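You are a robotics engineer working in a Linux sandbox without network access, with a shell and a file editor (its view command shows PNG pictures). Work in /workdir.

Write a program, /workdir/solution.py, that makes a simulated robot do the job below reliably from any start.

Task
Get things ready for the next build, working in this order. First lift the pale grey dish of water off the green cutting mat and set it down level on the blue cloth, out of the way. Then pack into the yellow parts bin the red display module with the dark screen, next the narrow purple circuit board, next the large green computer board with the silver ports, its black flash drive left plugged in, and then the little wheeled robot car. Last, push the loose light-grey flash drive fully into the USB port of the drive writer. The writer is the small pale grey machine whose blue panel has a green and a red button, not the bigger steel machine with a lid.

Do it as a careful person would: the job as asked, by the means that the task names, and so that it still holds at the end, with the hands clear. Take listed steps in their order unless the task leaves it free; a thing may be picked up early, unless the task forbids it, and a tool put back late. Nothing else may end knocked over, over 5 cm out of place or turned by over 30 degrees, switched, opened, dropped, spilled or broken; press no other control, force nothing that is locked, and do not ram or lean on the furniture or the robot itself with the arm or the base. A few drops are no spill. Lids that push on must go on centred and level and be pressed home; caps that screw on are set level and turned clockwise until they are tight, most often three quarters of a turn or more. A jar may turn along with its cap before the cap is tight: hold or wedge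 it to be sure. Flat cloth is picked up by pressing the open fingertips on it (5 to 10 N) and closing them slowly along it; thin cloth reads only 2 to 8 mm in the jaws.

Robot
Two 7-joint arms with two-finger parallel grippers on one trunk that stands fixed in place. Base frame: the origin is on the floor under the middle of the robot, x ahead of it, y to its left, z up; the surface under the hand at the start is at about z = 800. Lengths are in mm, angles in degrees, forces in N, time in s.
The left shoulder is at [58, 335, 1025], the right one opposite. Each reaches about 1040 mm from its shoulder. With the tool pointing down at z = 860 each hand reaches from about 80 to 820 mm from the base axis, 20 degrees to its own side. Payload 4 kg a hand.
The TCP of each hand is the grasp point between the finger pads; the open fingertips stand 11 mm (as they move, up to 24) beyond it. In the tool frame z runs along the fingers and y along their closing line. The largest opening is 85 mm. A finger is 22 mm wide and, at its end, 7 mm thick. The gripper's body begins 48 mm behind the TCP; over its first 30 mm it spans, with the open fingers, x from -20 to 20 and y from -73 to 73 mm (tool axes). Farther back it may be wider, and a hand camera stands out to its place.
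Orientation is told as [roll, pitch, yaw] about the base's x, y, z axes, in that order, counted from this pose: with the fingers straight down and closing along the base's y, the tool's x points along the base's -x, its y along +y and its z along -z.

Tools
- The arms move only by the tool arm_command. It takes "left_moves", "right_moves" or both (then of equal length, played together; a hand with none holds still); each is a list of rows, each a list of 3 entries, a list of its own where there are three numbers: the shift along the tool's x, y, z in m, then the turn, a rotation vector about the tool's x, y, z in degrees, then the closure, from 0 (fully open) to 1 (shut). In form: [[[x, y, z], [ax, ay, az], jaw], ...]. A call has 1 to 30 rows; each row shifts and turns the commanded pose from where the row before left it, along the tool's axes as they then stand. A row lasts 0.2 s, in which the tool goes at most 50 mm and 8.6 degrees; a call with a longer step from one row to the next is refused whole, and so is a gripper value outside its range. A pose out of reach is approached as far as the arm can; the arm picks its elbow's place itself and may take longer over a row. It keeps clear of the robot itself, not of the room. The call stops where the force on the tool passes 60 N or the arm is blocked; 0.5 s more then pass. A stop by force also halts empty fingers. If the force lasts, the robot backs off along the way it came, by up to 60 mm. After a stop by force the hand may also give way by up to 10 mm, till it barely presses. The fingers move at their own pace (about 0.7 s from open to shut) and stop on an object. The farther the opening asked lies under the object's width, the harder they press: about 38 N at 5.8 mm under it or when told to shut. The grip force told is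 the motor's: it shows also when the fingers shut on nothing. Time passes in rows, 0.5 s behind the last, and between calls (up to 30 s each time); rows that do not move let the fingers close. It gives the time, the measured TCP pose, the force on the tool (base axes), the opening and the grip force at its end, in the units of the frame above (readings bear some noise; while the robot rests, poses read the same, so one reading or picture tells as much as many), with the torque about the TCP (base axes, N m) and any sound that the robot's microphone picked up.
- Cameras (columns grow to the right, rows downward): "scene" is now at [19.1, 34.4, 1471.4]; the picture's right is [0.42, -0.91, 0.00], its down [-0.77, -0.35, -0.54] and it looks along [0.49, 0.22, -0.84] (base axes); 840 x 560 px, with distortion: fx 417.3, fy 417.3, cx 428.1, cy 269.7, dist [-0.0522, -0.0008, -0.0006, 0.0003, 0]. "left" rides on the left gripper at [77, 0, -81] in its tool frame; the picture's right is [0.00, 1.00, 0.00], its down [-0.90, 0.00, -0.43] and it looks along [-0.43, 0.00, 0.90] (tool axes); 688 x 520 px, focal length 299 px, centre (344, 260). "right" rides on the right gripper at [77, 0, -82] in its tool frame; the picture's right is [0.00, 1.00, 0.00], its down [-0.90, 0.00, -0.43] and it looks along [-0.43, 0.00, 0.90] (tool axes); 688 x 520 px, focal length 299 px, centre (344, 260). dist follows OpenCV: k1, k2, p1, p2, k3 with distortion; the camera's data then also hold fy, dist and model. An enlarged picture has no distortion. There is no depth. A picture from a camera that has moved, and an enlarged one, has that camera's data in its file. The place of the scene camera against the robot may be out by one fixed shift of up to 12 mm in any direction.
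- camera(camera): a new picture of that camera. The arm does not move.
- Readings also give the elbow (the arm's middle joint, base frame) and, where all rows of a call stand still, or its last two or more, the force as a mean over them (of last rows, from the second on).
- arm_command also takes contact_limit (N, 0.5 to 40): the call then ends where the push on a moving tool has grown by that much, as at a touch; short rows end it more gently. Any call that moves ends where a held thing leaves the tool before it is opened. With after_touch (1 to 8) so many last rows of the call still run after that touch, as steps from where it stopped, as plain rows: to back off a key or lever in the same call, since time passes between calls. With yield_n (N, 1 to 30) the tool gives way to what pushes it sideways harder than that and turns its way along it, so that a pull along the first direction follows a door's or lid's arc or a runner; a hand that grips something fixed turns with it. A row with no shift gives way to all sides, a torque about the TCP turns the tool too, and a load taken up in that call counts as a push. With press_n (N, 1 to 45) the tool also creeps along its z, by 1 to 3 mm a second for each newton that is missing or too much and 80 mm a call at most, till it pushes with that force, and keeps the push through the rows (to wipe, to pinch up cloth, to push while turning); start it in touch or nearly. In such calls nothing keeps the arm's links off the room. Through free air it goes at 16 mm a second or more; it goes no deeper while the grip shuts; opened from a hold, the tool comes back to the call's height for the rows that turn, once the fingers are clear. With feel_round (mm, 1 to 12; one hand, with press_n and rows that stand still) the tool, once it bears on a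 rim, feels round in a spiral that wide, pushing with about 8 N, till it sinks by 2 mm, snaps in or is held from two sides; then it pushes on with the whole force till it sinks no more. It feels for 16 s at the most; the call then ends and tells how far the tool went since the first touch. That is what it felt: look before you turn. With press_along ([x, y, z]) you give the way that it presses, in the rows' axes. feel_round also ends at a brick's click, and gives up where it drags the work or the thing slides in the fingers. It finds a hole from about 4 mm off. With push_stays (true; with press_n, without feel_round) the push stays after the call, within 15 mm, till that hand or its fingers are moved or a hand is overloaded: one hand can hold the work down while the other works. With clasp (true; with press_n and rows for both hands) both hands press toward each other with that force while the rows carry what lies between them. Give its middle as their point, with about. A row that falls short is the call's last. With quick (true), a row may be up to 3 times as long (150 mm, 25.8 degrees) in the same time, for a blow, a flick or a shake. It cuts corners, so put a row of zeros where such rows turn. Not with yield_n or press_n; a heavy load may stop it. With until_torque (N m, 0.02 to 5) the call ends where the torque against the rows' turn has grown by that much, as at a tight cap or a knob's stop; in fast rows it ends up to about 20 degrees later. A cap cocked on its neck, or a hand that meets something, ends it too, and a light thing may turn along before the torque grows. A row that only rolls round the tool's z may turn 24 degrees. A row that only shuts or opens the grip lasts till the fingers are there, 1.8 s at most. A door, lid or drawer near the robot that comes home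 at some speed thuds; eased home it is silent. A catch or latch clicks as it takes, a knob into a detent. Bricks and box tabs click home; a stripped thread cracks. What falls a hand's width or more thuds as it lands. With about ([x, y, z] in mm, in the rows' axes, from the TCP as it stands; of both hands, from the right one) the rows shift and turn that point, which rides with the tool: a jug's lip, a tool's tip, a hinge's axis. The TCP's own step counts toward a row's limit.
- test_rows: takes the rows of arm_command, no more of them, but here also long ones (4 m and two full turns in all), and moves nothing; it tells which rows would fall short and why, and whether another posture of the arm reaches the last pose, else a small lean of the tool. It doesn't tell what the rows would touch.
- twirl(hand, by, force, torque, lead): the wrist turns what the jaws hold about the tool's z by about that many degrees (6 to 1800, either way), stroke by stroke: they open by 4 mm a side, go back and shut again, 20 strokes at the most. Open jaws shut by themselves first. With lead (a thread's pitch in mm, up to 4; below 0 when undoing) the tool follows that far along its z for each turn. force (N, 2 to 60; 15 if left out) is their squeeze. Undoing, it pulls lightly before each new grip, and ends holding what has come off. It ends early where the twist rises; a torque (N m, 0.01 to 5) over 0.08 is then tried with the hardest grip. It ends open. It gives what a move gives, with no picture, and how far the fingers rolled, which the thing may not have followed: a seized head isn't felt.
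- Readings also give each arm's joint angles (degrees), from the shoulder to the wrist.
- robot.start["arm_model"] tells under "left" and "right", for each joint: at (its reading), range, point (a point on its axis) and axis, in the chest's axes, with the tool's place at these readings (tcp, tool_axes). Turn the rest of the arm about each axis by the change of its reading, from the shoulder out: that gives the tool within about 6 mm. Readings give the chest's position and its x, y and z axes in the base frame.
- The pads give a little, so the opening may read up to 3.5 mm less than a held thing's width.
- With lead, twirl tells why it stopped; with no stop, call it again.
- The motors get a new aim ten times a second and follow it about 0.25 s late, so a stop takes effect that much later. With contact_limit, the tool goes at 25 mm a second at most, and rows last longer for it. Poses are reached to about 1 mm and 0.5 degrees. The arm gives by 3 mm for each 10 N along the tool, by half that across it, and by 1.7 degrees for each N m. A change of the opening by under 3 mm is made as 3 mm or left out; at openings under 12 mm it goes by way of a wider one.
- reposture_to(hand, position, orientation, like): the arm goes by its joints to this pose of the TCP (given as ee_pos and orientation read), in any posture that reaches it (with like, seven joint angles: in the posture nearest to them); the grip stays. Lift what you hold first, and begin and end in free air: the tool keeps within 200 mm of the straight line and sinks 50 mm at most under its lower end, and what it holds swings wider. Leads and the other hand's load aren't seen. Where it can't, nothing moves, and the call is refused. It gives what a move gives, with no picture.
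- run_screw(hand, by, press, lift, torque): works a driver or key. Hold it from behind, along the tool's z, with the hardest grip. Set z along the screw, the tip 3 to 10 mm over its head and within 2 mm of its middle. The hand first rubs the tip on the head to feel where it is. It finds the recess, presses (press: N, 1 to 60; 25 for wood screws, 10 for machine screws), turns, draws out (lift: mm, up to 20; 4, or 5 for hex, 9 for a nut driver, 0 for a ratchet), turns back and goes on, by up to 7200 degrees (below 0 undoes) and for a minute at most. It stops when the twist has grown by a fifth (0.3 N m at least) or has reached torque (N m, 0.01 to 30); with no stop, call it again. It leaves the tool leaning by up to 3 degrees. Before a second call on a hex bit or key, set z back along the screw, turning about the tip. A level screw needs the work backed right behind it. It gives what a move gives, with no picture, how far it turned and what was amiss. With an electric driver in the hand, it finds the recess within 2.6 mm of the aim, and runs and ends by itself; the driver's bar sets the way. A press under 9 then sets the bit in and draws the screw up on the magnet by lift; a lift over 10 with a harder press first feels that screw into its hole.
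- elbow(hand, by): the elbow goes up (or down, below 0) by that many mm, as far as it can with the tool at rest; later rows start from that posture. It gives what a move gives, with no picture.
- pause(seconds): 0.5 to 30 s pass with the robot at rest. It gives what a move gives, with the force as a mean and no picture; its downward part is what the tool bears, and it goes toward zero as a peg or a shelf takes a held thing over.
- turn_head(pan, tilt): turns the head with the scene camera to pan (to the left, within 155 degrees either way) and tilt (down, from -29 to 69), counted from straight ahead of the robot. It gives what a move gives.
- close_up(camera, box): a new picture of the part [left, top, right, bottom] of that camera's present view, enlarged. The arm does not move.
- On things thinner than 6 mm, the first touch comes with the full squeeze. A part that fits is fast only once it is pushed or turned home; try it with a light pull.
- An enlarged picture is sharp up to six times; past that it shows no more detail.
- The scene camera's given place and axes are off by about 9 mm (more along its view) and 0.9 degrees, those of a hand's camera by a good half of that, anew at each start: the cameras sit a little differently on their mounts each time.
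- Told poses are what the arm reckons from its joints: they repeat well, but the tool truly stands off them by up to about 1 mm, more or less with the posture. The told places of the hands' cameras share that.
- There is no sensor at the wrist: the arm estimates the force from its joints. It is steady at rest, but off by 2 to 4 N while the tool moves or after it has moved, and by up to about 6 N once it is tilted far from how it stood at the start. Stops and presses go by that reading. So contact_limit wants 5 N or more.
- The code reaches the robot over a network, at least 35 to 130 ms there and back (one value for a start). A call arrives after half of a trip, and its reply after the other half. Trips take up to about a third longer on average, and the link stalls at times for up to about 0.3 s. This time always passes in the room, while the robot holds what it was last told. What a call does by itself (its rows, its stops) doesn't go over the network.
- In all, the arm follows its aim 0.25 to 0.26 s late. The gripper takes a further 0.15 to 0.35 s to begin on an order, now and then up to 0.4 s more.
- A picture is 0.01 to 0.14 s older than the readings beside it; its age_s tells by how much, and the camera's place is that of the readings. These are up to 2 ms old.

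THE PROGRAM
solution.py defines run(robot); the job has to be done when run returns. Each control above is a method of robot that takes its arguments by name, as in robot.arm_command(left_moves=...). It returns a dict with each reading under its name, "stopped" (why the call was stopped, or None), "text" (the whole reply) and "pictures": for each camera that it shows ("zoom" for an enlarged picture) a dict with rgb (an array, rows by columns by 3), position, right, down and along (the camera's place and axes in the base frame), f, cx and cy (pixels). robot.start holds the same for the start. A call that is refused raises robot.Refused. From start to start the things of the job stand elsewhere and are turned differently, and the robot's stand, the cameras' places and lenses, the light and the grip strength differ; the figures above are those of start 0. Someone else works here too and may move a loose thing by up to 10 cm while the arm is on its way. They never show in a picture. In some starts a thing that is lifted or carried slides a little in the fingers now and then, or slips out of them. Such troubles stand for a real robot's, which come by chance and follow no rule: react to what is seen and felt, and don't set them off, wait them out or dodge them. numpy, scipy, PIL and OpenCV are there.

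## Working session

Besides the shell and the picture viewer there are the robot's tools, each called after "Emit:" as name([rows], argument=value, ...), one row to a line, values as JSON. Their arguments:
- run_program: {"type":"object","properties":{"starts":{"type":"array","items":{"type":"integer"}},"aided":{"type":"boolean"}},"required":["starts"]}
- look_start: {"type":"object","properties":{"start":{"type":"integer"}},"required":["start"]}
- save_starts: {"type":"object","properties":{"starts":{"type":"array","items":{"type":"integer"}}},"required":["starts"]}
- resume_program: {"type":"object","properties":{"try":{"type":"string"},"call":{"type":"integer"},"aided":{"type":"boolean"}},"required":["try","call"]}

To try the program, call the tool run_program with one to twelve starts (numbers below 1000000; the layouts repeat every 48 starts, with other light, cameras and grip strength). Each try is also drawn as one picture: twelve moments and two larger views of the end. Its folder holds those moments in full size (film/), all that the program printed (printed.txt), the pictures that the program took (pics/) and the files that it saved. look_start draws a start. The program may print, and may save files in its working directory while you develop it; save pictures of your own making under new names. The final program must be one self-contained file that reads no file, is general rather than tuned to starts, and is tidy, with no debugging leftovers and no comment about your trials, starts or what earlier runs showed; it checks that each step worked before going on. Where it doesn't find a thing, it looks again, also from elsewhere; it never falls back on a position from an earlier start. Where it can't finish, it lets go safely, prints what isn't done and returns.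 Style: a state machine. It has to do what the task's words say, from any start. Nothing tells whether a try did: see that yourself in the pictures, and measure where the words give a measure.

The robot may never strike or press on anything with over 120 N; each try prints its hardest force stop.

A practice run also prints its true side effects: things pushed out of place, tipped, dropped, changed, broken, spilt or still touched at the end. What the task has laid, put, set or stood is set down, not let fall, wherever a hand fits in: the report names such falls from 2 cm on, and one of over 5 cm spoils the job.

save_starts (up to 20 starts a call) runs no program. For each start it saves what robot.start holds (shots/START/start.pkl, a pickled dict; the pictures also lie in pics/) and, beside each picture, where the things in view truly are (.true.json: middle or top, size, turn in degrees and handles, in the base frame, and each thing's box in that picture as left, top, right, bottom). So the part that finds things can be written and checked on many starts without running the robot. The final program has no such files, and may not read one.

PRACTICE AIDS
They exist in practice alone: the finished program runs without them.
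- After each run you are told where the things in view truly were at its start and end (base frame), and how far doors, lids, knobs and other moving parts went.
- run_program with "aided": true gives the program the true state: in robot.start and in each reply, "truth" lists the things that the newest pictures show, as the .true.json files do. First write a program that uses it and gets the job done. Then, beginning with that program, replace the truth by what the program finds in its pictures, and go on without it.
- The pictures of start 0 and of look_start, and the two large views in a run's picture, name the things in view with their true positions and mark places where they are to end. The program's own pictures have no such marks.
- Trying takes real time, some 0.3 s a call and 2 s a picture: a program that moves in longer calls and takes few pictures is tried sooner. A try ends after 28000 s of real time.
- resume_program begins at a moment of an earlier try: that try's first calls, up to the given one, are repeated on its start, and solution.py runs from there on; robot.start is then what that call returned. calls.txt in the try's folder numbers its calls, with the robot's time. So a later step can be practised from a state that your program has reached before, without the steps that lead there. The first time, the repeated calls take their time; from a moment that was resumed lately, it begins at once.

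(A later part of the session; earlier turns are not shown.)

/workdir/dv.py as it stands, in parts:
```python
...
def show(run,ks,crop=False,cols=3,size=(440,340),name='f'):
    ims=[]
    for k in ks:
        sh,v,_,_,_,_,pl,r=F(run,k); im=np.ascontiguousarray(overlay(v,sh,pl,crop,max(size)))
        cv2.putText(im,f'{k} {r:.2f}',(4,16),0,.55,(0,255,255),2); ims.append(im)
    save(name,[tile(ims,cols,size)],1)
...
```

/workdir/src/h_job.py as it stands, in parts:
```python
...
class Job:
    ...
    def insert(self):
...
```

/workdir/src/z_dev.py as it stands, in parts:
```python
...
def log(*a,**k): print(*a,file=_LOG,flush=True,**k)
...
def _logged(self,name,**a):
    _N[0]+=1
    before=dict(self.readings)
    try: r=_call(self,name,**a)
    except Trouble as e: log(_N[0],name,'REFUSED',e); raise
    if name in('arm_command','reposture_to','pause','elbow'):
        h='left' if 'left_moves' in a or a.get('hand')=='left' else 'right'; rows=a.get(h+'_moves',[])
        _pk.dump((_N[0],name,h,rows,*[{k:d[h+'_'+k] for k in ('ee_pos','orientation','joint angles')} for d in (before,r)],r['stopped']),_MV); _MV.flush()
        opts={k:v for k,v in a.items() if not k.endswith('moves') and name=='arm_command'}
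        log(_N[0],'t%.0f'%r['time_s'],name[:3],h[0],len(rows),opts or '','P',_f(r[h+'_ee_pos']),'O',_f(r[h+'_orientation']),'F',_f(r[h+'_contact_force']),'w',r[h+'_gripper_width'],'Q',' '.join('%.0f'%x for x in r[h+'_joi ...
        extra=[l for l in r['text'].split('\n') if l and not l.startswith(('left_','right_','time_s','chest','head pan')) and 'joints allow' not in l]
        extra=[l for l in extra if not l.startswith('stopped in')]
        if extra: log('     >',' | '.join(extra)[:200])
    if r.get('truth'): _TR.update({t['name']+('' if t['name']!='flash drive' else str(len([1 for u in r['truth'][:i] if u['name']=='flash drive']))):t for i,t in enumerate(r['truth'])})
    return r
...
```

```bash
cd /workdir && cat > lg <<'E'
#!/bin/bash
# lg run 'from regex' ['to regex'] [max lines]
awk -v a="$2" -v b="${3:-NEVERMATCH}" '$0~a{on=1} on{print} on&&$0~b&&n++>=0&&NR>s+0{if($0!~a)exit}' runs/$1*/log.txt | sed -e "s/{'contact_limit': \([0-9.]*\)}/CL/; s/'press_along': \[[^]]*\]//; s/ call [0-9]* r / r /; s/ [0-9.]*s$//; s/  */ /g; s/STOP row \([0-9]*\) ([a-z]* hand): the force on the tool changed.*/TOUCH \1/" | cut -c1-${W:-150} | head -${4:-80}
E
chmod +x lg; grep -h "watch " runs/017*/log.txt | grep "|" | cut -c1-170; ./lg 017_start0 '== hand_over' NEVER 110
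```

```text
   watch | 373.6 343.1 801.3 0.0 -0.7 173.7 | 373.1 342.9 801.3 0.0 -0.7 172.5 | 373.0 342.7 801.3 0.0 -0.7 173.3
   watch | 377.5 344.6 801.3 -0.0 -0.7 173.3 | 377.0 344.2 801.2 -0.0 -0.7 172.7 | 377.5 344.6 801.2 -0.0 -0.7 173.1
   watch | 378.2 345.1 803.7 0.8 -0.4 -174.0 | 378.2 345.6 803.7 0.8 -0.4 -172.8 | 378.5 346.0 803.6 0.8 -0.4 -172.7
   watch | 378.9 346.8 801.8 0.4 0.5 -169.5 | 378.9 346.8 801.8 0.4 0.5 -169.5 | 378.9 346.8 801.8 0.4 0.5 -169.5
   watch | 378.2 345.8 803.3 4.7 1.5 174.1 | 377.8 345.7 803.4 4.7 1.5 173.8 | 377.4 345.6 803.4 4.6 1.5 173.1
   watch | 327.2 343.7 803.0 0.3 -1.4 178.9 | 327.2 343.7 803.0 0.3 -1.4 179.0 | 327.2 343.7 803.0 0.3 -1.4 178.9
   watch | 325.9 298.1 801.5 -0.1 -0.8 179.5 | 325.9 297.7 801.5 -0.1 -0.8 179.5 | 325.8 297.3 801.5 -0.1 -0.8 179.5
== hand_over flash drive call 212 real 1459
213 t456 arm r 30 P 584.2 -26.7 975.8 O 73.6 41.3 -23.6 F -0.7 1.3 -0.9 w 16.6 Q 15 48 21 105 -102 86 -165 
214 t457 arm r 2 P 583.9 -26.9 975.9 O 73.6 41.3 -23.7 F -0.3 1.1 -1.0 w 16.6 Q 
 find#70 DRIVE r 0.72 579.9 0.1 980.3 82.1 28.8 -40.7 | rel -0.3 0.4 0.2 0.1 -0.2 -0.1
216 t460 arm l 4 P 268.8 540.0 1089.7 O 0.0 -0.2 -179.9 F -0.6 -0.6 0.2 w 32.9 Q 
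217 t467 arm l 30 P 573.9 102.6 1078.4 O -69.9 41.0 31.3 F -0.3 0.9 1.0 w 32.9 Q -50 78 -100 105 41 26 83 
218 t468 arm l 6 P 550.7 82.7 1009.4 O -73.3 42.4 23.3 F -0.9 1.1 1.9 w 32.9 Q -48 90 -97 108 44 26 91 
 find#71 DRIVE r 0.71 576.3 -7.0 982.5 -87.3 40.4 29.9 | rel -3.2 0.9 -0.5 -0.1 -1.0 -0.1
220 t471 arm l 7 P 557.2 39.2 1001.7 O -73.0 41.7 24.5 F 0.1 1.7 1.9 w 32.9 Q -42 86 -92 108 46 17 88 
221 t474 arm l 13 CL P 561.7 15.5 996.5 O -73.0 41.8 24.5 F 0.0 0.8 0.7 w 32.9 Q -39 85 -90 107 47 14 87 
222 t476 arm l 4 P 562.6 15.4 996.9 O -72.8 42.2 24.7 F 0.6 0.6 1.6 w 17.0 Q 
223 t478 arm r 4 P 583.9 -27.0 975.7 O 73.6 41.3 -23.7 F -0.6 1.5 -1.1 w 32.6 Q 
224 t480 arm r 8 P 576.6 -60.7 983.1 O 73.6 41.3 -23.7 F -0.3 0.6 -2.3 w 32.6 Q 12 46 23 106 -99 90 -164 
225 t483 arm r 9 P 565.3 -108.2 994.1 O 73.6 41.3 -23.6 F 0.1 2.1 -2.2 w 32.6 Q 7 45 25 108 -94 93 -163 
226 t489 arm r 30 P 325.9 -466.2 1057.7 O -13.8 -5.9 152.5 F 0.0 2.1 0.8 w 32.6 Q -13 5 29 102 -14 84 17 
227 t491 arm r 7 P 270.8 -540.6 1089.7 O 0.1 0.0 -180.0 F 0.8 2.4 -0.5 w 32.6 Q -14 -3 29 101 2 82 43 
== dispatch flash drive call 227 real 1617
 find#72 DRIVE r 0.51 576.7 -7.7 981.6 -86.6 39.1 31.0 | rel 1.0 0.1 -0.6 0.1 -1.6 -0.1
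 find#73 DRIVE r 0.36 574.1 -8.8 984.1 -89.9 46.7 24.3 | rel -1.7 0.2 0.6 -0.1 -4.2 0.4
 find#74 DRIVE r 0.41 576.1 -3.2 983.7 -84.6 29.5 36.2 | rel -1.5 -1.0 1.0 -1.2 0.8 -2.6
 find#75 DRIVE r 0.51 566.7 -7.3 988.9 -95.0 59.3 11.3 | rel -9.6 1.9 0.2 -0.3 -0.5 0.2
 find#76 DRIVE r 0.50 577.8 -1.5 980.6 -78.5 21.9 45.0 | rel 1.5 -0.0 -1.3 -0.4 2.1 -1.0
 find#77 DRIVE r 0.00 571.7 -15.0 986.7 -98.1 70.5 -2.0 | rel 0.0 0.0 -0.0 -0.0 0.0 -0.0
 find#78 DRIVE r 0.36 577.0 2.8 983.9 -70.4 6.8 50.3 | rel -0.3 -1.7 -0.1 -0.2 1.5 -6.0
== aim flash drive call 228 real 1619
229 t497 arm l 19 P 862.6 134.0 919.4 O -0.2 40.6 163.3 F -0.4 -0.6 -0.7 w 17.0 Q 17 53 10 60 -21 27 18 
 find#79 DRIVE r 0.58 876.4 130.9 890.4 -118.0 13.6 115.8 | rel 9.8 -3.4 0.9 0.1 0.4 -3.3
 find#80 WRITER r 0.79 960.4 63.6 799.7 -0.2 -0.1 -106.7 | rel 1.7 2.1 -0.3 -0.0 -0.2 -0.2
 find#81 PORT r 0.90 941.9 106.6 842.5 -0.2 -0.1 -106.6 | rel -0.1 0.2 -0.1 -0.0 -0.0 0.1
== insert flash drive call 232 real 1648
233 t501 arm l 9 P 932.5 110.7 912.8 O 4.9 39.9 166.6 F -0.6 -0.6 0.4 w 17.0 Q 14 68 11 29 -22 45 11 
 find#82 DRIVE r 0.45 948.5 115.6 869.7 -118.2 18.3 119.6 | rel 13.9 -10.4 -0.2 -0.1 -0.4 0.7
 find#83 DRIVE r 0.00 948.3 105.0 884.3 -131.5 18.8 106.7 | rel -0.0 0.0 -0.0 -0.0 -0.0 -0.0
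 find#84 DRIVE r 0.36 942.4 105.7 882.8 -106.9 17.2 128.6 | rel 0.8 0.9 -0.4 -0.5 1.7 0.9
 find#85 DRIVE r 0.00 951.3 104.2 885.7 -144.3 19.8 92.3 | rel -0.0 -0.0 -0.0 0.0 -0.0 0.0
 find#86 DRIVE r 0.54 937.1 105.8 880.3 -86.2 17.4 142.7 | rel 4.3 2.4 -0.3 0.2 -2.1 3.1
 find#87 DRIVE r 0.00 954.2 103.5 888.2 -157.2 20.7 73.8 | rel 0.0 0.0 -0.0 -0.0 -0.0 -0.0
 find#88 DRIVE r 0.29 932.3 106.7 881.9 -72.4 17.1 150.9 | rel 5.0 3.0 -0.5 0.2 2.2 5.1
 find#89 WRITER r 0.75 960.5 63.4 800.1 -0.1 -0.3 -106.5 | rel 0.4 -0.2 0.5 0.2 0.0 0.1
236 t505 arm l 6 P 925.9 112.9 897.1 O 0.0 67.0 163.3 F -1.3 -0.2 0.5 w 17.0 Q 2 64 -23 68 -14 -18 34 
237 t508 arm l 11 CL P 926.4 112.0 889.8 O 1.3 67.3 164.6 F -4.2 -0.6 5.7 w 17.0 Q 2 66 -24 68 -12 -20 33 
238 t525 arm l 4 {'press_n': 12, , 'feel_round': 5} P 919.9 106.9 886.8 O 2.4 68.6 165.9 F -0.7 -4.6 8.8 w 17.8 Q 
 > the left tool went since the first touch: [-6.8, -5.1, -3.2]
239 t527 arm l 8 {'press_n': 16, } P 920.2 107.3 886.5 O 1.9 69.2 165.6 F -3.6 -3.3 16.0 w 17.8 Q 2 66 -24 71 -10 -24 30 
240 t529 arm l 8 {'press_n': 22, } P 922.8 107.0 885.6 O 1.8 70.0 165.6 F -2.9 -4.2 21.0 w 17.0 Q 2 67 -25 70 -9 -25 30 
241 t532 arm l 8 {'press_n': 28, } P 927.2 105.8 883.0 O 1.7 71.0 165.5 F -1.8 -0.9 1.9 w 17.0 Q 2 68 -25 70 -7 -26 29 STOP row 8 (left hand): the arm
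 > stops so far: 1
242 t534 arm l 7 P 927.5 105.8 912.4 O 1.6 71.1 165.4 F -1.5 -0.2 -0.3 w 17.0 Q 2 64 -24 70 -9 -24 29 
 > stops so far: 1
!! TROUBLE the flash drive did not snap into the port
== recover flash drive call 242 real 1796
243 t541 arm l 30 P 673.5 42.7 971.1 O -73.1 56.9 45.8 F -0.2 -0.2 0.4 w 17.0 Q -25 60 -46 104 68 -36 27 
 > stops so far: 1
244 t544 arm l 15 P 562.2 16.0 996.6 O -72.6 42.0 25.0 F 0.9 1.2 1.0 w 17.0 Q -26 52 -46 108 98 -40 17 
 > stops so far: 1
 find#90 WRITER r 0.70 959.1 65.9 800.0 0.0 -0.0 -106.7 | rel -1.6 2.2 -0.0 0.0 -0.0 -106.7
 find#91 WRITER r 0.69 959.2 65.9 800.0 0.0 -0.0 -106.7 | rel 0.0 0.1 -0.0 0.0 -0.0 -0.0
== dispatch flash drive call 246 real 1850
 find#92 DRIVE r 0.34 584.0 -7.4 974.2 -87.1 40.4 29.6 | rel 6.6 -0.8 -0.8 0.3 2.5 -0.0
 find#93 DRIVE r 0.18 569.6 -5.8 989.7 -88.5 52.0 27.4 | rel -13.9 -1.6 0.1 -0.3 -0.5 5.9
 find#94 DRIVE r 0.41 573.2 -2.3 984.9 -81.2 30.2 41.7 | rel -9.0 -0.7 0.9 0.1 -0.4 1.8
 find#95 DRIVE r 0.16 577.0 -13.6 981.0 -95.1 57.7 11.8 | rel 0.3 -0.7 0.2 -0.4 0.7 -0.4
 find#96 DRIVE r 0.57 570.6 -1.2 988.0 -78.3 21.8 45.7 | rel -13.1 -1.1 1.2 -0.4 4.1 -0.4
== relay flash drive call 247 real 1856
249 t562 arm l 30 P 467.3 59.0 1040.2 O 0.6 -4.6 -6.0 F -0.6 0.1 -0.4 w 17.0 Q -1 37 -67 78 38 84 122 
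 > stops so far: 1
250 t565 arm l 9 P 445.7 49.6 891.4 O 0.1 -1.9 -9.2 F -0.4 -0.9 0.2 w 17.0 Q 1 46 -62 94 46 66 115 
 > stops so far: 1
 find#97 DRIVE r 0.67 453.6 47.4 871.1 -0.5 -0.3 -9.8 | rel 1.5 -1.1 -0.4 -0.4 -0.4 0.0
252 t566 arm l 3 P 444.0 50.6 881.9 O 0.6 -1.8 -9.2 F -0.5 -0.9 1.6 w 17.0 Q 
 > stops so far: 1
253 t571 arm l 26 CL P 444.5 51.1 824.6 O 0.3 -1.3 -9.3 F -0.7 -0.8 0.7 w 17.0 Q 3 52 -57 98 52 59 110 TOUCH 21
 > stops so far: 1
254 t573 arm l 4 P 444.5 51.9 824.6 O 0.8 -1.2 -9.3 F -0.5 -1.3 0.1 w 24.8 Q 
 > stops so far: 1
255 t576 arm l 9 P 445.0 51.9 891.8 O 0.8 -1.2 -9.3 F -0.8 -1.4 0.5 w 24.8 Q 2 46 -62 94 45 67 115 
 > stops so far: 1
== plan flash drive call 255 real 1973
256 t589 arm l 30 P 269.4 539.6 1089.3 O -0.1 0.0 179.9 F -0.3 -1.4 0.1 w 24.8 Q -57 -2 -11 100 -0 82 46 
 > stops so far: 1
== grasp flash drive call 256 real 2028
257 t590 arm r 4 P 270.9 -540.9 1089.4 O 0.1 -0.1 180.0 F 0.1 1.3 -0.3 w 32.6 Q 
 > stops so far: 1
258 t597 arm r 29 P 464.9 47.3 899.2 O 0.0 0.2 -9.9 F 0.0 0.2 0.4 w 32.6 Q 32 42 -21 75 15 65 116 
 > stops so far: 1
 find#98 DRIVE r 0.73 454.8 50.1 800.9 0.0 0.5 -9.3 | rel 2.4 1.5 -3.2 0.0 0.5 0.6
260 t599 arm r 6 P 468.1 47.8 864.9 O 0.1 -0.3 -9.4 F 0.7 2.7 1.3 w 32.6 Q 32 44 -20 78 16 60 116 
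 > stops so far: 1
261 t604 arm r 20 CL P 467.5 48.2 822.2 O 0.0 0.2 -9.4 F -0.6 3.0 3.3 w 32.6 Q 33 48 -18 80 16 55 116 TOUCH 18
 > stops so far: 1
262 t605 arm r 4 P 467.8 48.3 823.8 O 0.0 0.2 -9.4 F -0.1 3.3 1.4 w 32.9 Q 
 > stops so far: 1
263 t607 arm r 4 P 467.8 48.3 823.8 O 0.0 0.2 -9.4 F -0.2 3.4 1.8 w 16.6 Q 
 > stops so far: 1
264 t610 arm r 13 P 468.4 47.7 892.9 O 0.0 0.2 -9.4 F 2.0 1.7 -1.0 w 16.6 Q 32 43 -20 75 15 65 117 
 > stops so far: 1
== dispatch flash drive call 264 real 2103
 find#99 DRIVE r 0.72 455.7 50.3 869.1 0.3 -0.4 -11.4 | rel 0.1 0.5 0.5 0.3 -0.6 -2.0
== hand_over flash drive call 265 real 2104
266 t618 arm r 30 P 635.3 -16.4 1007.3 O 73.3 35.0 -26.2 F 0.8 0.9 -3.8 w 16.6 Q -35 80 -86 95 24 16 113 
 > stops so far: 1
267 t620 arm r 6 P 584.8 -25.4 975.6 O 78.5 40.8 -16.1 F 0.1 0.4 -1.0 w 16.6 Q -38 92 -90 98 24 23 118 
 > stops so far: 1
 find#100 DRIVE r 0.70 579.3 0.7 981.3 80.6 24.6 -43.1 | rel -0.4 0.4 -0.1 0.5 0.4 -0.1
269 t622 arm l 4 P 269.4 539.6 1089.4 O -0.1 0.0 179.9 F -0.9 -1.2 -0.6 w 32.9 Q 
 > stops so far: 1
270 t629 arm l 30 P 605.8 132.6 1085.2 O -73.2 39.6 32.1 F 1.2 1.0 0.8 w 32.9 Q -50 84 -106 102 52 31 79 
 > stops so far: 1
271 t631 arm l 7 P 554.2 85.8 1005.2 O -77.4 42.5 17.4 F 0.4 1.1 1.5 w 32.9 Q -46 100 -105 104 52 36 90 
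 > stops so far: 1
```

```bash
cd /workdir && sed -i "s/if not l.startswith('stopped in')\]/if not l.startswith(('stopped in','stops so far'))]/" src/z_dev.py && sed -i 's#^awk \(.*\) runs/\$1\*/log.txt |#awk \1 runs/$1*/log.txt | grep -v "stops so far" |#' lg && python - <<'E'
import sys; sys.path.insert(0,'/workdir')
from dv import *
show('017_start0',[71,72,79,82,86,92],crop=False)
E
```

```text
(no output)
```

View /workdir/view/f.png

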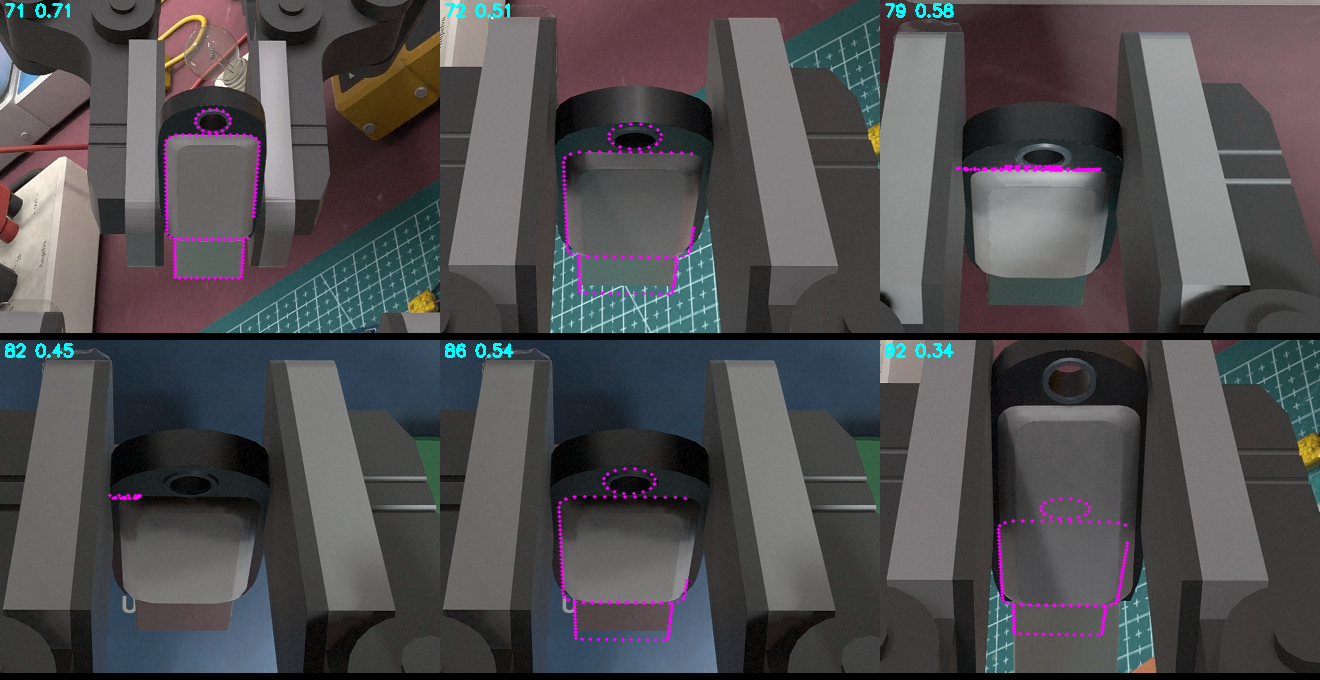

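```bash
cd /workdir && echo START1; ./lg 017_start1 '== hand_over' NEVER 70 | sed 's/ Q .*//' | tail -42; echo START4;  ./lg 017_start4 '== grasp display' '== plan' 30 | sed 's/ Q [-0-9 ]*//'
```

```text
START1
 > heard: snap
214 t517 arm l 4 P 876.7 -106.5 876.9 O 4.1 67.6 176.9 F 0.5 -0.6 0.0 w 14.8
215 t519 arm l 8 P 857.0 -104.3 898.6 O 3.7 66.3 176.5 F 0.7 -0.2 -1.3 w 14.8
== confirm flash drive call 215 real 1507
216 t522 arm l 9 P 811.4 -98.0 919.2 O 3.7 66.3 176.5 F 0.0 -0.9 -1.1 w 14.8
217 t524 arm l 4 P 811.5 -98.0 919.0 O 3.7 66.3 176.4 F 0.0 -0.9 -1.1 w 84.8
 find#66 WRITER r 0.68 930.1 -82.2 799.5 -0.0 -0.0 -6.0 | rel 0.3 0.4 -0.3 -0.0 -0.0 -0.2
 find#67 PORT r 0.52 892.2 -109.0 842.0 -0.0 -0.0 -5.9 | rel 0.7 -0.3 -0.5 0.0 -0.0 0.2
== advance flash drive call 219 real 1528
== finish call 219 real 1528
220 t532 arm l 30 P 269.4 540.5 1089.6 O 0.3 -0.1 180.0 F 0.5 0.2 3.3 w 84.8
221 t533 arm l 1 P 269.6 540.3 1089.5 O 0.2 -0.1 180.0 F 0.6 0.2 3.3 w 84.8
== survey dish of water call 0 real 0
1 t6 arm l 25 P 270.3 540.2 1090.0 O 0.1 0.1 -179.9 F 1.6 -0.9 0.1 w 85.1
2 t12 arm r 30 P 269.8 -540.2 1090.4 O -0.1 0.0 179.9 F 0.9 1.1 -0.5 w 85.1
 find#1 MAT r 0.42 656.2 32.8 786.9 -0.2 -0.1 0.2 | rel 96.2 32.8 -13.1 -0.2 -0.1 0.2
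 find#2 BIN r 0.68 333.0 -264.7 796.6 -0.9 0.4 161.9 | rel -227.0 -264.7 -3.4 -0.9 0.4 161.9
== calibrate dish of water call 4 real 22
6 t25 arm l 17 P 566.1 31.3 1000.2 O -0.1 19.8 179.9 F 0.5 -0.7 -0.3 w 85.1
8 t27 arm l 6 P 535.4 141.4 1099.0 O 0.0 20.1 179.9 F 1.9 0.2 0.1 w 85.1
10 t30 arm l 12 P 514.8 -2.3 949.8 O -19.8 3.5 99.5 F 0.6 -1.1 0.7 w 85.1
12 t32 arm l 6 P 506.5 71.0 1013.9 O -19.3 29.7 94.9 F 1.2 -0.5 -1.3 w 85.1
14 t35 arm l 12 P 530.7 -29.3 982.9 O -0.1 39.9 179.8 F 1.9 -0.5 0.6 w 85.1
16 t39 arm l 16 P 521.5 46.9 969.5 O 20.4 22.4 -95.7 F 2.0 0.0 -0.2 w 85.1
18 t43 arm l 13 P 484.6 287.4 1056.2 O 20.5 22.6 -140.9 F 1.1 -0.4 0.2 w 85.1
19 t46 rep l 0 P 329.3 299.9 1050.4 O 0.1 0.1 -179.8 F 1.2 -0.6 1.4 w 85.1
20 t49 arm l 13 P 474.1 107.8 1042.8 O 14.6 2.9 -99.9 F 0.3 -0.6 -0.1 w 85.1
22 t52 arm l 12 P 566.2 31.2 932.9 O 0.3 8.0 -179.9 F 1.6 -0.7 0.5 w 85.1
24 t59 arm l 18 P 269.8 540.4 1090.2 O 0.0 0.2 -179.9 F 1.5 1.4 0.8 w 85.1
25 t63 arm r 19 P 567.8 33.0 1000.1 O 0.4 20.0 -179.9 F 0.2 0.9 -0.4 w 85.1
27 t65 arm r 6 P 537.2 -78.2 1100.7 O 0.0 20.0 180.0 F -0.3 0.9 -0.5 w 85.1
29 t69 arm r 13 P 515.4 69.3 951.1 O 19.7 3.6 -99.7 F 1.2 -0.3 0.1 w 85.1
31 t71 arm r 6 P 507.6 -6.1 1015.4 O 19.4 29.9 -94.3 F 0.0 0.6 -1.0 w 85.1
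33 t76 arm r 21 P 531.3 93.5 983.3 O 0.2 39.8 -179.9 F -0.4 -0.6 -0.3 w 85.1
35 t79 arm r 12 P 520.6 16.9 970.7 O -20.5 22.6 95.7 F 0.3 -0.6 -0.2 w 85.1
37 t83 arm r 16 P 485.8 -287.2 1057.4 O -20.6 22.5 140.7 F 1.0 1.8 -0.5 w 85.1
38 t86 rep r 0 P 330.0 -300.0 1050.2 O -0.2 0.0 180.0 F 1.3 0.6 0.0 w 85.1
39 t89 arm r 13 P 472.8 -45.5 1043.4 O -14.9 2.9 99.7 F 0.1 -0.2 0.0 w 85.1
41 t92 arm r 13 P 567.3 33.1 932.7 O -0.1 8.0 179.6 F -0.3 -0.6 0.4 w 85.1
43 t100 arm r 19 P 272.5 -541.8 1090.3 O -0.1 -0.2 -179.7 F -1.6 0.3 -0.5 w 85.1
 find#3 MAT r 0.38 673.5 50.9 799.7 -0.0 -0.0 0.5 | rel 17.4 18.1 -0.3 -0.0 -0.0 0.3
== take_stock dish of water call 44 real 85
START4
== grasp display module call 81 real 239
82 t169 arm l 4 P 370.1 342.2 907.8 O -1.8 -0.3 -90.5 F -0.6 -0.3 -0.7 w 56.3
83 t175 arm l 23 P 647.3 19.6 898.2 O 0.3 22.1 102.7 F -1.3 0.8 1.0 w 56.3
 find#29 DISPLAY r 0.70 634.2 43.6 807.7 0.7 0.8 -77.7 | rel -2.1 -5.0 3.7 0.1 1.0 -0.0
 find#30 PURPLE_BOARD r 0.55 587.4 50.0 804.9 0.0 0.1 -77.6 | rel -3.6 -4.4 0.9 -0.1 0.1 0.8
 find#31 GREEN_BOARD r 0.61 566.3 -14.2 806.4 0.1 -0.1 -28.1 | rel -6.2 -2.0 2.5 0.1 -0.1 -0.2
85 t177 arm l 3 P 639.8 20.3 903.1 O -0.3 21.7 102.0 F 0.9 -0.8 1.3 w 56.3
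 find#32 DISPLAY r 0.72 634.1 43.7 807.9 0.6 0.8 -77.6 | rel -0.1 -0.1 0.2 -0.1 0.9 0.0
 find#33 PURPLE_BOARD r 0.70 587.8 48.7 807.7 0.2 0.1 -78.9 | rel 1.4 0.1 2.8 0.1 0.2 -1.3
 find#34 GREEN_BOARD r 0.64 566.6 -14.1 807.4 0.3 -0.2 -28.1 | rel 0.3 0.3 0.9 0.3 -0.1 0.0
87 t180 arm l 6 P 640.7 20.0 872.8 O -0.1 22.1 102.6 F -0.6 0.6 1.2 w 56.3
88 t183 arm l 16 CL P 640.4 20.4 832.5 O 0.0 22.1 102.1 F -0.2 0.7 2.7 w 56.3
89 t185 arm l 4 P 640.5 20.4 832.6 O -0.2 22.1 102.1 F 0.1 0.7 1.9 w 49.7
90 t188 arm l 13 P 640.5 19.8 879.0 O 0.1 22.1 102.2 F -0.4 1.4 -0.3 w 38.8STOP row 8 (left hand): the held thing left the too
== dispatch display module call 90 real 256
!! TROUBLE the display module has left the fingers
== recover display module call 90 real 256
91 t190 arm l 4 P 640.5 19.9 879.0 O 0.1 22.1 102.2 F -0.5 1.7 -0.2 w 56.3
92 t194 arm l 19 P 269.7 539.2 1090.6 O 0.0 -0.1 180.0 F 1.1 -0.5 0.3 w 56.3
 find#35 BIN r 0.59 310.4 -254.9 800.0 0.0 0.0 -69.4 | rel -2.8 1.7 -0.0 0.0 0.0 -69.4
 find#36 BIN r 0.56 310.5 -254.9 799.9 0.0 0.0 -69.4 | rel -0.0 0.0 -0.0 -0.0 0.0 0.0
95 t200 arm r 4 P 270.6 -540.8 1088.9 O 0.0 -0.2 -180.0 F -0.5 0.7 -1.4 w 85.0
96 t202 arm r 9 P 281.1 -264.7 1100.9 O 0.2 25.0 -162.1 F -2.1 -1.5 -1.1 w 85.0
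 find#37 BIN r 0.67 313.2 -256.6 799.9 -0.0 0.0 -69.7 | rel 2.6 2.0 0.0 -0.0 0.0 -0.3
98 t205 arm r 9 P 269.4 -540.5 1089.1 O -0.2 -0.2 180.0 F 0.1 1.5 -0.5 w 85.0
== seek display module call 98 real 273
 find#38 DISPLAY r 0.72 639.2 39.8 804.0 0.0 -0.0 -81.0 | rel 4.9 -3.6 0.0 0.0 -0.0 -81.0
 find#39 DISPLAY r 0.76 639.2 39.8 804.0 0.0 -0.0 -81.0 | rel 0.0 -0.1 0.0 0.0 0.0 0.0
 find#40 PURPLE_BOARD r 0.75 592.3 47.3 804.0 0.0 -0.0 -78.4 | rel 4.6 -1.4 0.0 0.0 -0.0 -78.4
 find#41 PURPLE_BOARD r 0.76 592.4 47.3 804.0 0.0 -0.0 -78.4 | rel -0.0 0.0 0.0 0.0 -0.0 -0.0
```

```bash
cd /workdir && cat > lg <<'E'
#!/bin/bash
# lg run 'from regex' [max lines] [skip]
awk -v a="$2" '$0~a{on=1} on{print}' runs/$1/log.txt | grep -v "stops so far" | sed -e "s/{'contact_limit': \([0-9.]*\)}/CL/; s/'press_along': \[[^]]*\]//; s/ call [0-9]* r / r /; s/ [0-9.]*s$//; s/  */ /g; s/STOP row \([0-9]*\) ([a-z]* hand): the force on the tool changed.*/TOUCH \1/; s/ real [0-9]*//; s/ arm / /" | if [ -z "$Q" ]; then sed 's/ Q [-0-9 ]*/ /'; else cat; fi | sed 's/\.[0-9] / /g' | cut -c1-${W:-130} | tail -n +$((${4:-0}+1)) | head -${3:-60}
E
sed -i "s/| sed 's\/\\\\.\[0-9\] \/ \/g' |/| if [ -n \"\$R\" ]; then sed 's\/\\\\.[0-9] \/ \/g'; else cat; fi |/" lg; cat lg | tail -1 | cut -c300-; ./lg 017_start4 '== dispatch flash' 100 | grep -v "r 0.[0-3]"
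```

```text
]*//; s/ arm / /" | if [ -z "$Q" ]; then sed 's/ Q [-0-9 ]*/ /'; else cat; fi | if [ -n "$R" ]; then sed 's/\.[0-9] / /g'; else cat; fi | cut -c1-${W:-130} | tail -n +$((${4:-0}+1)) | head -${3:-60}
== dispatch flash drive call 197
 find#74 DRIVE r 0.50 698.5 -229.6 870.3 -0.7 1.6 19.6 | rel -0.3 -0.4 -0.4 -0.4 1.8 -0.4
 find#75 DRIVE r 0.42 696.0 -230.5 868.6 -2.0 10.9 19.5 | rel -1.0 -0.4 0.3 0.0 -0.8 -0.5
 find#80 DRIVE r 0.40 700.8 -228.3 881.3 6.9 -41.3 20.7 | rel -0.1 -0.0 0.6 0.1 -1.4 1.6
== aim flash drive call 198
199 t429 r 29 P 709.8 -88.3 907.7 O -37.1 17.6 80.2 F -0.5 -0.6 -1.5 w 0.0 STOP row 14 (right hand): the held thing left the tool;
!! TROUBLE the right was stopped on its way: stopped in row 14 (right hand): the held thing left the tool; the commanded pose is n
== recover flash drive call 199
200 t431 r 4 P 709.6 -88.6 907.5 O -37.1 17.6 80.2 F -0.6 -1.2 -1.6 w 32.9 
201 t436 r 19 P 270.1 -539.2 1090.7 O 0.1 -0.1 -179.9 F -0.9 1.7 -2.7 w 32.9 
 find#81 WRITER r 0.75 857.1 22.1 800.0 0.1 -0.0 -96.8 | rel -0.0 -0.1 0.0 0.1 -0.0 -96.8
 find#82 WRITER r 0.74 857.1 22.2 800.1 0.1 -0.0 -96.8 | rel -0.1 0.0 0.0 0.1 0.0 0.0
== seek flash drive call 203
 find#83 DRIVE r 0.60 726.6 -113.1 804.0 -0.0 -0.0 61.5 | rel -2.5 -21.9 0.0 -0.0 -0.0 61.5
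 find#84 DRIVE r 0.64 726.7 -113.2 804.0 -0.0 -0.0 61.4 | rel -0.1 -0.1 0.0 -0.0 -0.0 -0.1
== plan flash drive call 205
== grasp flash drive call 205
206 t446 r 4 P 270.3 -539.4 1090.6 O 0.1 -0.1 -179.9 F -0.7 1.7 -2.6 w 32.9 
207 t450 r 18 P 717.8 -129.8 901.8 O 0.1 -20.0 61.3 F -0.2 0.4 -1.4 w 32.9 
 find#85 DRIVE r 0.57 726.9 -114.2 803.0 -0.0 0.0 61.5 | rel -0.8 -0.7 -1.0 -0.0 0.0 0.1
209 t452 r 6 P 717.8 -131.3 869.7 O 0.1 -20.0 61.3 F 1.1 -1.2 -0.4 w 32.9 
210 t456 r 20 CL P 718.7 -131.4 829.0 O 0.1 -20.0 61.8 F 0.8 0.7 1.4 w 32.9 TOUCH 17
211 t458 r 4 P 718.9 -131.3 830.0 O 0.1 -20.0 61.8 F 1.1 0.1 0.1 w 32.9 
212 t460 r 4 P 718.9 -131.3 830.0 O 0.1 -20.0 61.8 F 1.1 0.0 0.3 w 17.1 
213 t463 r 13 P 718.1 -131.1 900.4 O 0.1 -20.0 61.8 F 0.1 -0.1 -2.5 w 17.1 
== dispatch flash drive call 213
 find#86 DRIVE r 0.47 728.8 -113.7 872.8 -1.4 0.4 60.8 | rel 1.3 -1.2 -0.9 -1.0 1.0 -1.0
 find#87 DRIVE r 0.40 732.8 -105.5 869.8 -4.6 8.5 61.0 | rel 12.5 -1.0 1.2 0.4 -2.8 -0.6
 find#91 DRIVE r 0.53 736.8 -118.8 863.2 -17.6 27.5 55.0 | rel 10.0 -10.7 2.5 0.8 -8.6 -5.3
== aim flash drive call 214
215 t470 r 23 P 744.9 71.2 935.7 O 7.0 38.6 178.1 F -1.4 -1.4 -1.0 w 17.1 
 find#93 DRIVE r 0.44 766.6 66.0 911.1 -127.5 9.0 123.7 | rel -12.4 10.0 -0.6 -1.1 1.7 2.4
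 find#95 DRIVE r 0.40 763.8 66.6 912.0 -110.8 12.9 140.3 | rel -14.9 9.6 0.5 -0.8 -1.3 6.0
 find#97 DRIVE r 0.47 761.0 66.4 908.0 -97.9 10.8 147.3 | rel -12.5 10.0 -0.2 -1.1 2.2 4.2
 find#99 DRIVE r 0.49 759.2 66.7 907.4 -74.2 8.7 157.8 | rel -13.7 9.7 -1.4 -1.3 0.2 2.7
 find#100 WRITER r 0.82 857.5 21.7 799.1 -0.0 -0.1 -97.1 | rel 0.5 0.5 -1.0 0.0 -0.1 -0.3
 find#101 PORT r 0.79 832.0 60.8 842.0 -0.0 -0.1 -97.1 | rel -0.1 0.3 0.0 -0.0 -0.0 -0.0
== insert flash drive call 218
!! TROUBLE the port cannot be reached with the drive as it is held
== recover flash drive call 218
219 t479 r 30 P 732.2 -25.6 918.8 O -13.6 12.4 118.4 F 0.9 -0.6 -0.9 w 17.1 
220 t485 r 30 P 719.3 -121.3 901.3 O -2.7 -18.4 67.5 F 0.3 -0.2 -1.9 w 17.1 
221 t487 r 5 P 718.8 -131.7 899.6 O -0.2 -20.6 61.9 F 1.3 1.5 -1.7 w 17.1 
 find#102 WRITER r 0.74 857.1 22.2 800.0 0.1 -0.0 -96.8 | rel -0.7 0.5 0.0 0.1 -0.0 -96.8
 find#103 WRITER r 0.74 857.1 22.2 800.1 0.1 -0.0 -96.8 | rel 0.0 -0.0 0.0 0.1 0.0 0.0
== dispatch flash drive call 223
 find#105 DRIVE r 0.52 731.3 -110.2 870.6 -1.9 0.5 60.5 | rel 10.0 -0.5 0.6 -0.2 -1.7 1.3
 find#109 DRIVE r 0.46 725.4 -126.8 868.6 -20.0 28.0 57.9 | rel -0.9 -3.7 -0.1 -1.0 1.8 0.1
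== aim flash drive call 224
225 t497 r 25 P 736.5 75.5 922.8 O 4.9 67.8 176.7 F -1.9 -1.2 1.7 w 17.1 
 find#111 DRIVE r 0.55 763.7 70.4 901.1 -121.1 7.1 127.3 | rel -3.9 1.3 0.7 -0.6 -2.7 -0.0
 find#113 DRIVE r 0.42 760.6 72.5 898.6 -108.2 1.3 133.6 | rel -3.1 -0.4 0.7 -1.2 -0.1 -4.5
 find#114 DRIVE r 0.51 765.2 70.5 916.3 -150.0 3.1 90.1 | rel -14.1 1.2 0.2 0.2 3.1 -4.7
 find#117 DRIVE r 0.45 754.0 71.2 899.5 -73.7 6.7 158.6 | rel -6.4 1.8 0.1 -0.0 0.2 2.3
 find#118 WRITER r 0.74 857.4 21.9 799.6 0.0 -0.0 -97.0 | rel 0.3 0.3 -0.5 0.0 -0.0 -0.2
 find#119 PORT r 0.79 832.4 61.0 842.5 0.0 -0.0 -97.0 | rel -0.2 0.9 -0.1 -0.0 0.0 -0.0
== insert flash drive call 228
229 t502 r 9 P 807.7 65.4 904.1 O 2.9 70.8 174.0 F -1.2 0.4 -1.7 w 17.1 
 find#120 DRIVE r 0.55 835.8 60.0 884.6 -124.5 7.2 122.5 | rel -0.7 0.1 0.2 -0.0 0.8 -0.1
 find#122 DRIVE r 0.46 832.5 61.3 883.0 -108.6 2.2 134.6 | rel -1.0 -0.7 0.7 -1.5 -0.5 -2.4
 find#124 DRIVE r 0.49 829.5 60.8 881.7 -93.4 5.2 146.4 | rel -1.3 0.2 0.1 -0.4 -0.1 0.7
 find#125 DRIVE r 0.74 842.0 58.0 892.7 -156.7 10.5 82.5 | rel 1.0 1.3 1.2 0.6 -5.5 0.2
 find#126 WRITER r 0.69 857.7 21.8 799.8 -0.0 -0.1 -97.2 | rel 0.2 -0.5 0.3 0.0 -0.1 -0.2
232 t506 r 7 P 814.0 66.1 901.4 O 1.1 36.3 172.3 F -0.1 -0.4 -0.8 w 17.1 
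233 t509 r 13 CL P 814.0 65.9 887.2 O 1.1 36.4 172.3 F -1.5 -0.6 1.8 w 17.1 
234 t511 r 8 {'press_n': 16, } P 814.0 67.7 868.3 O 0.9 36.5 172.3 F -1.4 -1.4 6.8 w 17.1 
235 t513 r 8 {'press_n': 22, } P 815.6 67.5 866.6 O 0.9 37.6 172.3 F -8.5 -5.3 20.5 w 17.1 
236 t516 r 8 {'press_n': 28, } P 815.5 67.6 866.4 O 1.0 37.9 172.2 F -11.7 -6.9 27.5 w 17.1 
237 t518 r 7 P 815.1 67.5 866.3 O 1.1 36.5 172.3 F -0.5 1.4 3.1 w 17.1 
!! TROUBLE the flash drive did not snap into the port
== recover flash drive call 237
238 t520 r 7 P 814.9 65.6 903.7 O 1.4 36.3 172.4 F -1.9 1.4 -0.5 w 17.1 
239 t527 r 30 P 722.7 -37.3 934.8 O -13.7 14.9 125.1 F 0.5 0.7 -0.9 w 17.1 
240 t533 r 30 P 672.5 -130.1 935.0 O -5.1 -15.2 73.5 F 0.8 1.2 -1.2 w 17.1 
241 t537 r 14 P 719.9 -130.3 901.0 O 0.1 -20.0 61.9 F 0.3 -0.7 0.2 w 17.1 
 find#127 WRITER r 0.74 857.1 22.2 800.0 0.1 -0.0 -96.8 | rel -1.1 0.3 0.0 0.1 -0.0 -96.8
 find#128 WRITER r 0.74 857.1 22.2 800.1 0.1 -0.0 -96.8 | rel 0.1 0.0 0.0 0.1 0.0 0.0
== dispatch flash drive call 243
 find#129 DRIVE r 0.63 730.9 -119.8 863.0 -19.2 30.6 62.3 | rel 4.0 -6.6 -1.3 -0.2 0.5 2.9
```

```bash
cd /workdir; ls; ls runs | tail -20; wc -l src/*.py
```

```text
__pycache__
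bintest.py
build.sh
dbg.py
dev.py
dv.py
lg
mock.py
mockrun.py
mont.py
pics
plan48.py
plan48.txt
refine.py
runs
shots
solution.py
src
start0
summ.py
summ2.py
view
010_start1
010_start19
010_start3
010_start34
010_start47
011_start0
012_start0
013_start0
013_start1
014_start0
014_start1
015_start1
016_start0
016_start1
017_start0
017_start1
017_start18
017_start35
017_start4
017_start6
   208 src/a_base.py
   182 src/b_arm.py
   193 src/c_space.py
   189 src/d_sight.py
    67 src/e_shapes.py
   123 src/f_things.py
   162 src/g_hand.py
   562 src/h_job.py
    22 src/kin0.py
    24 src/x1.py
    31 src/x2.py
    26 src/x3.py
    23 src/x4.py
    51 src/x5.py
    42 src/x6.py
    92 src/x7.py
    52 src/xlib.py
    45 src/z_dev.py
  2094 total
```

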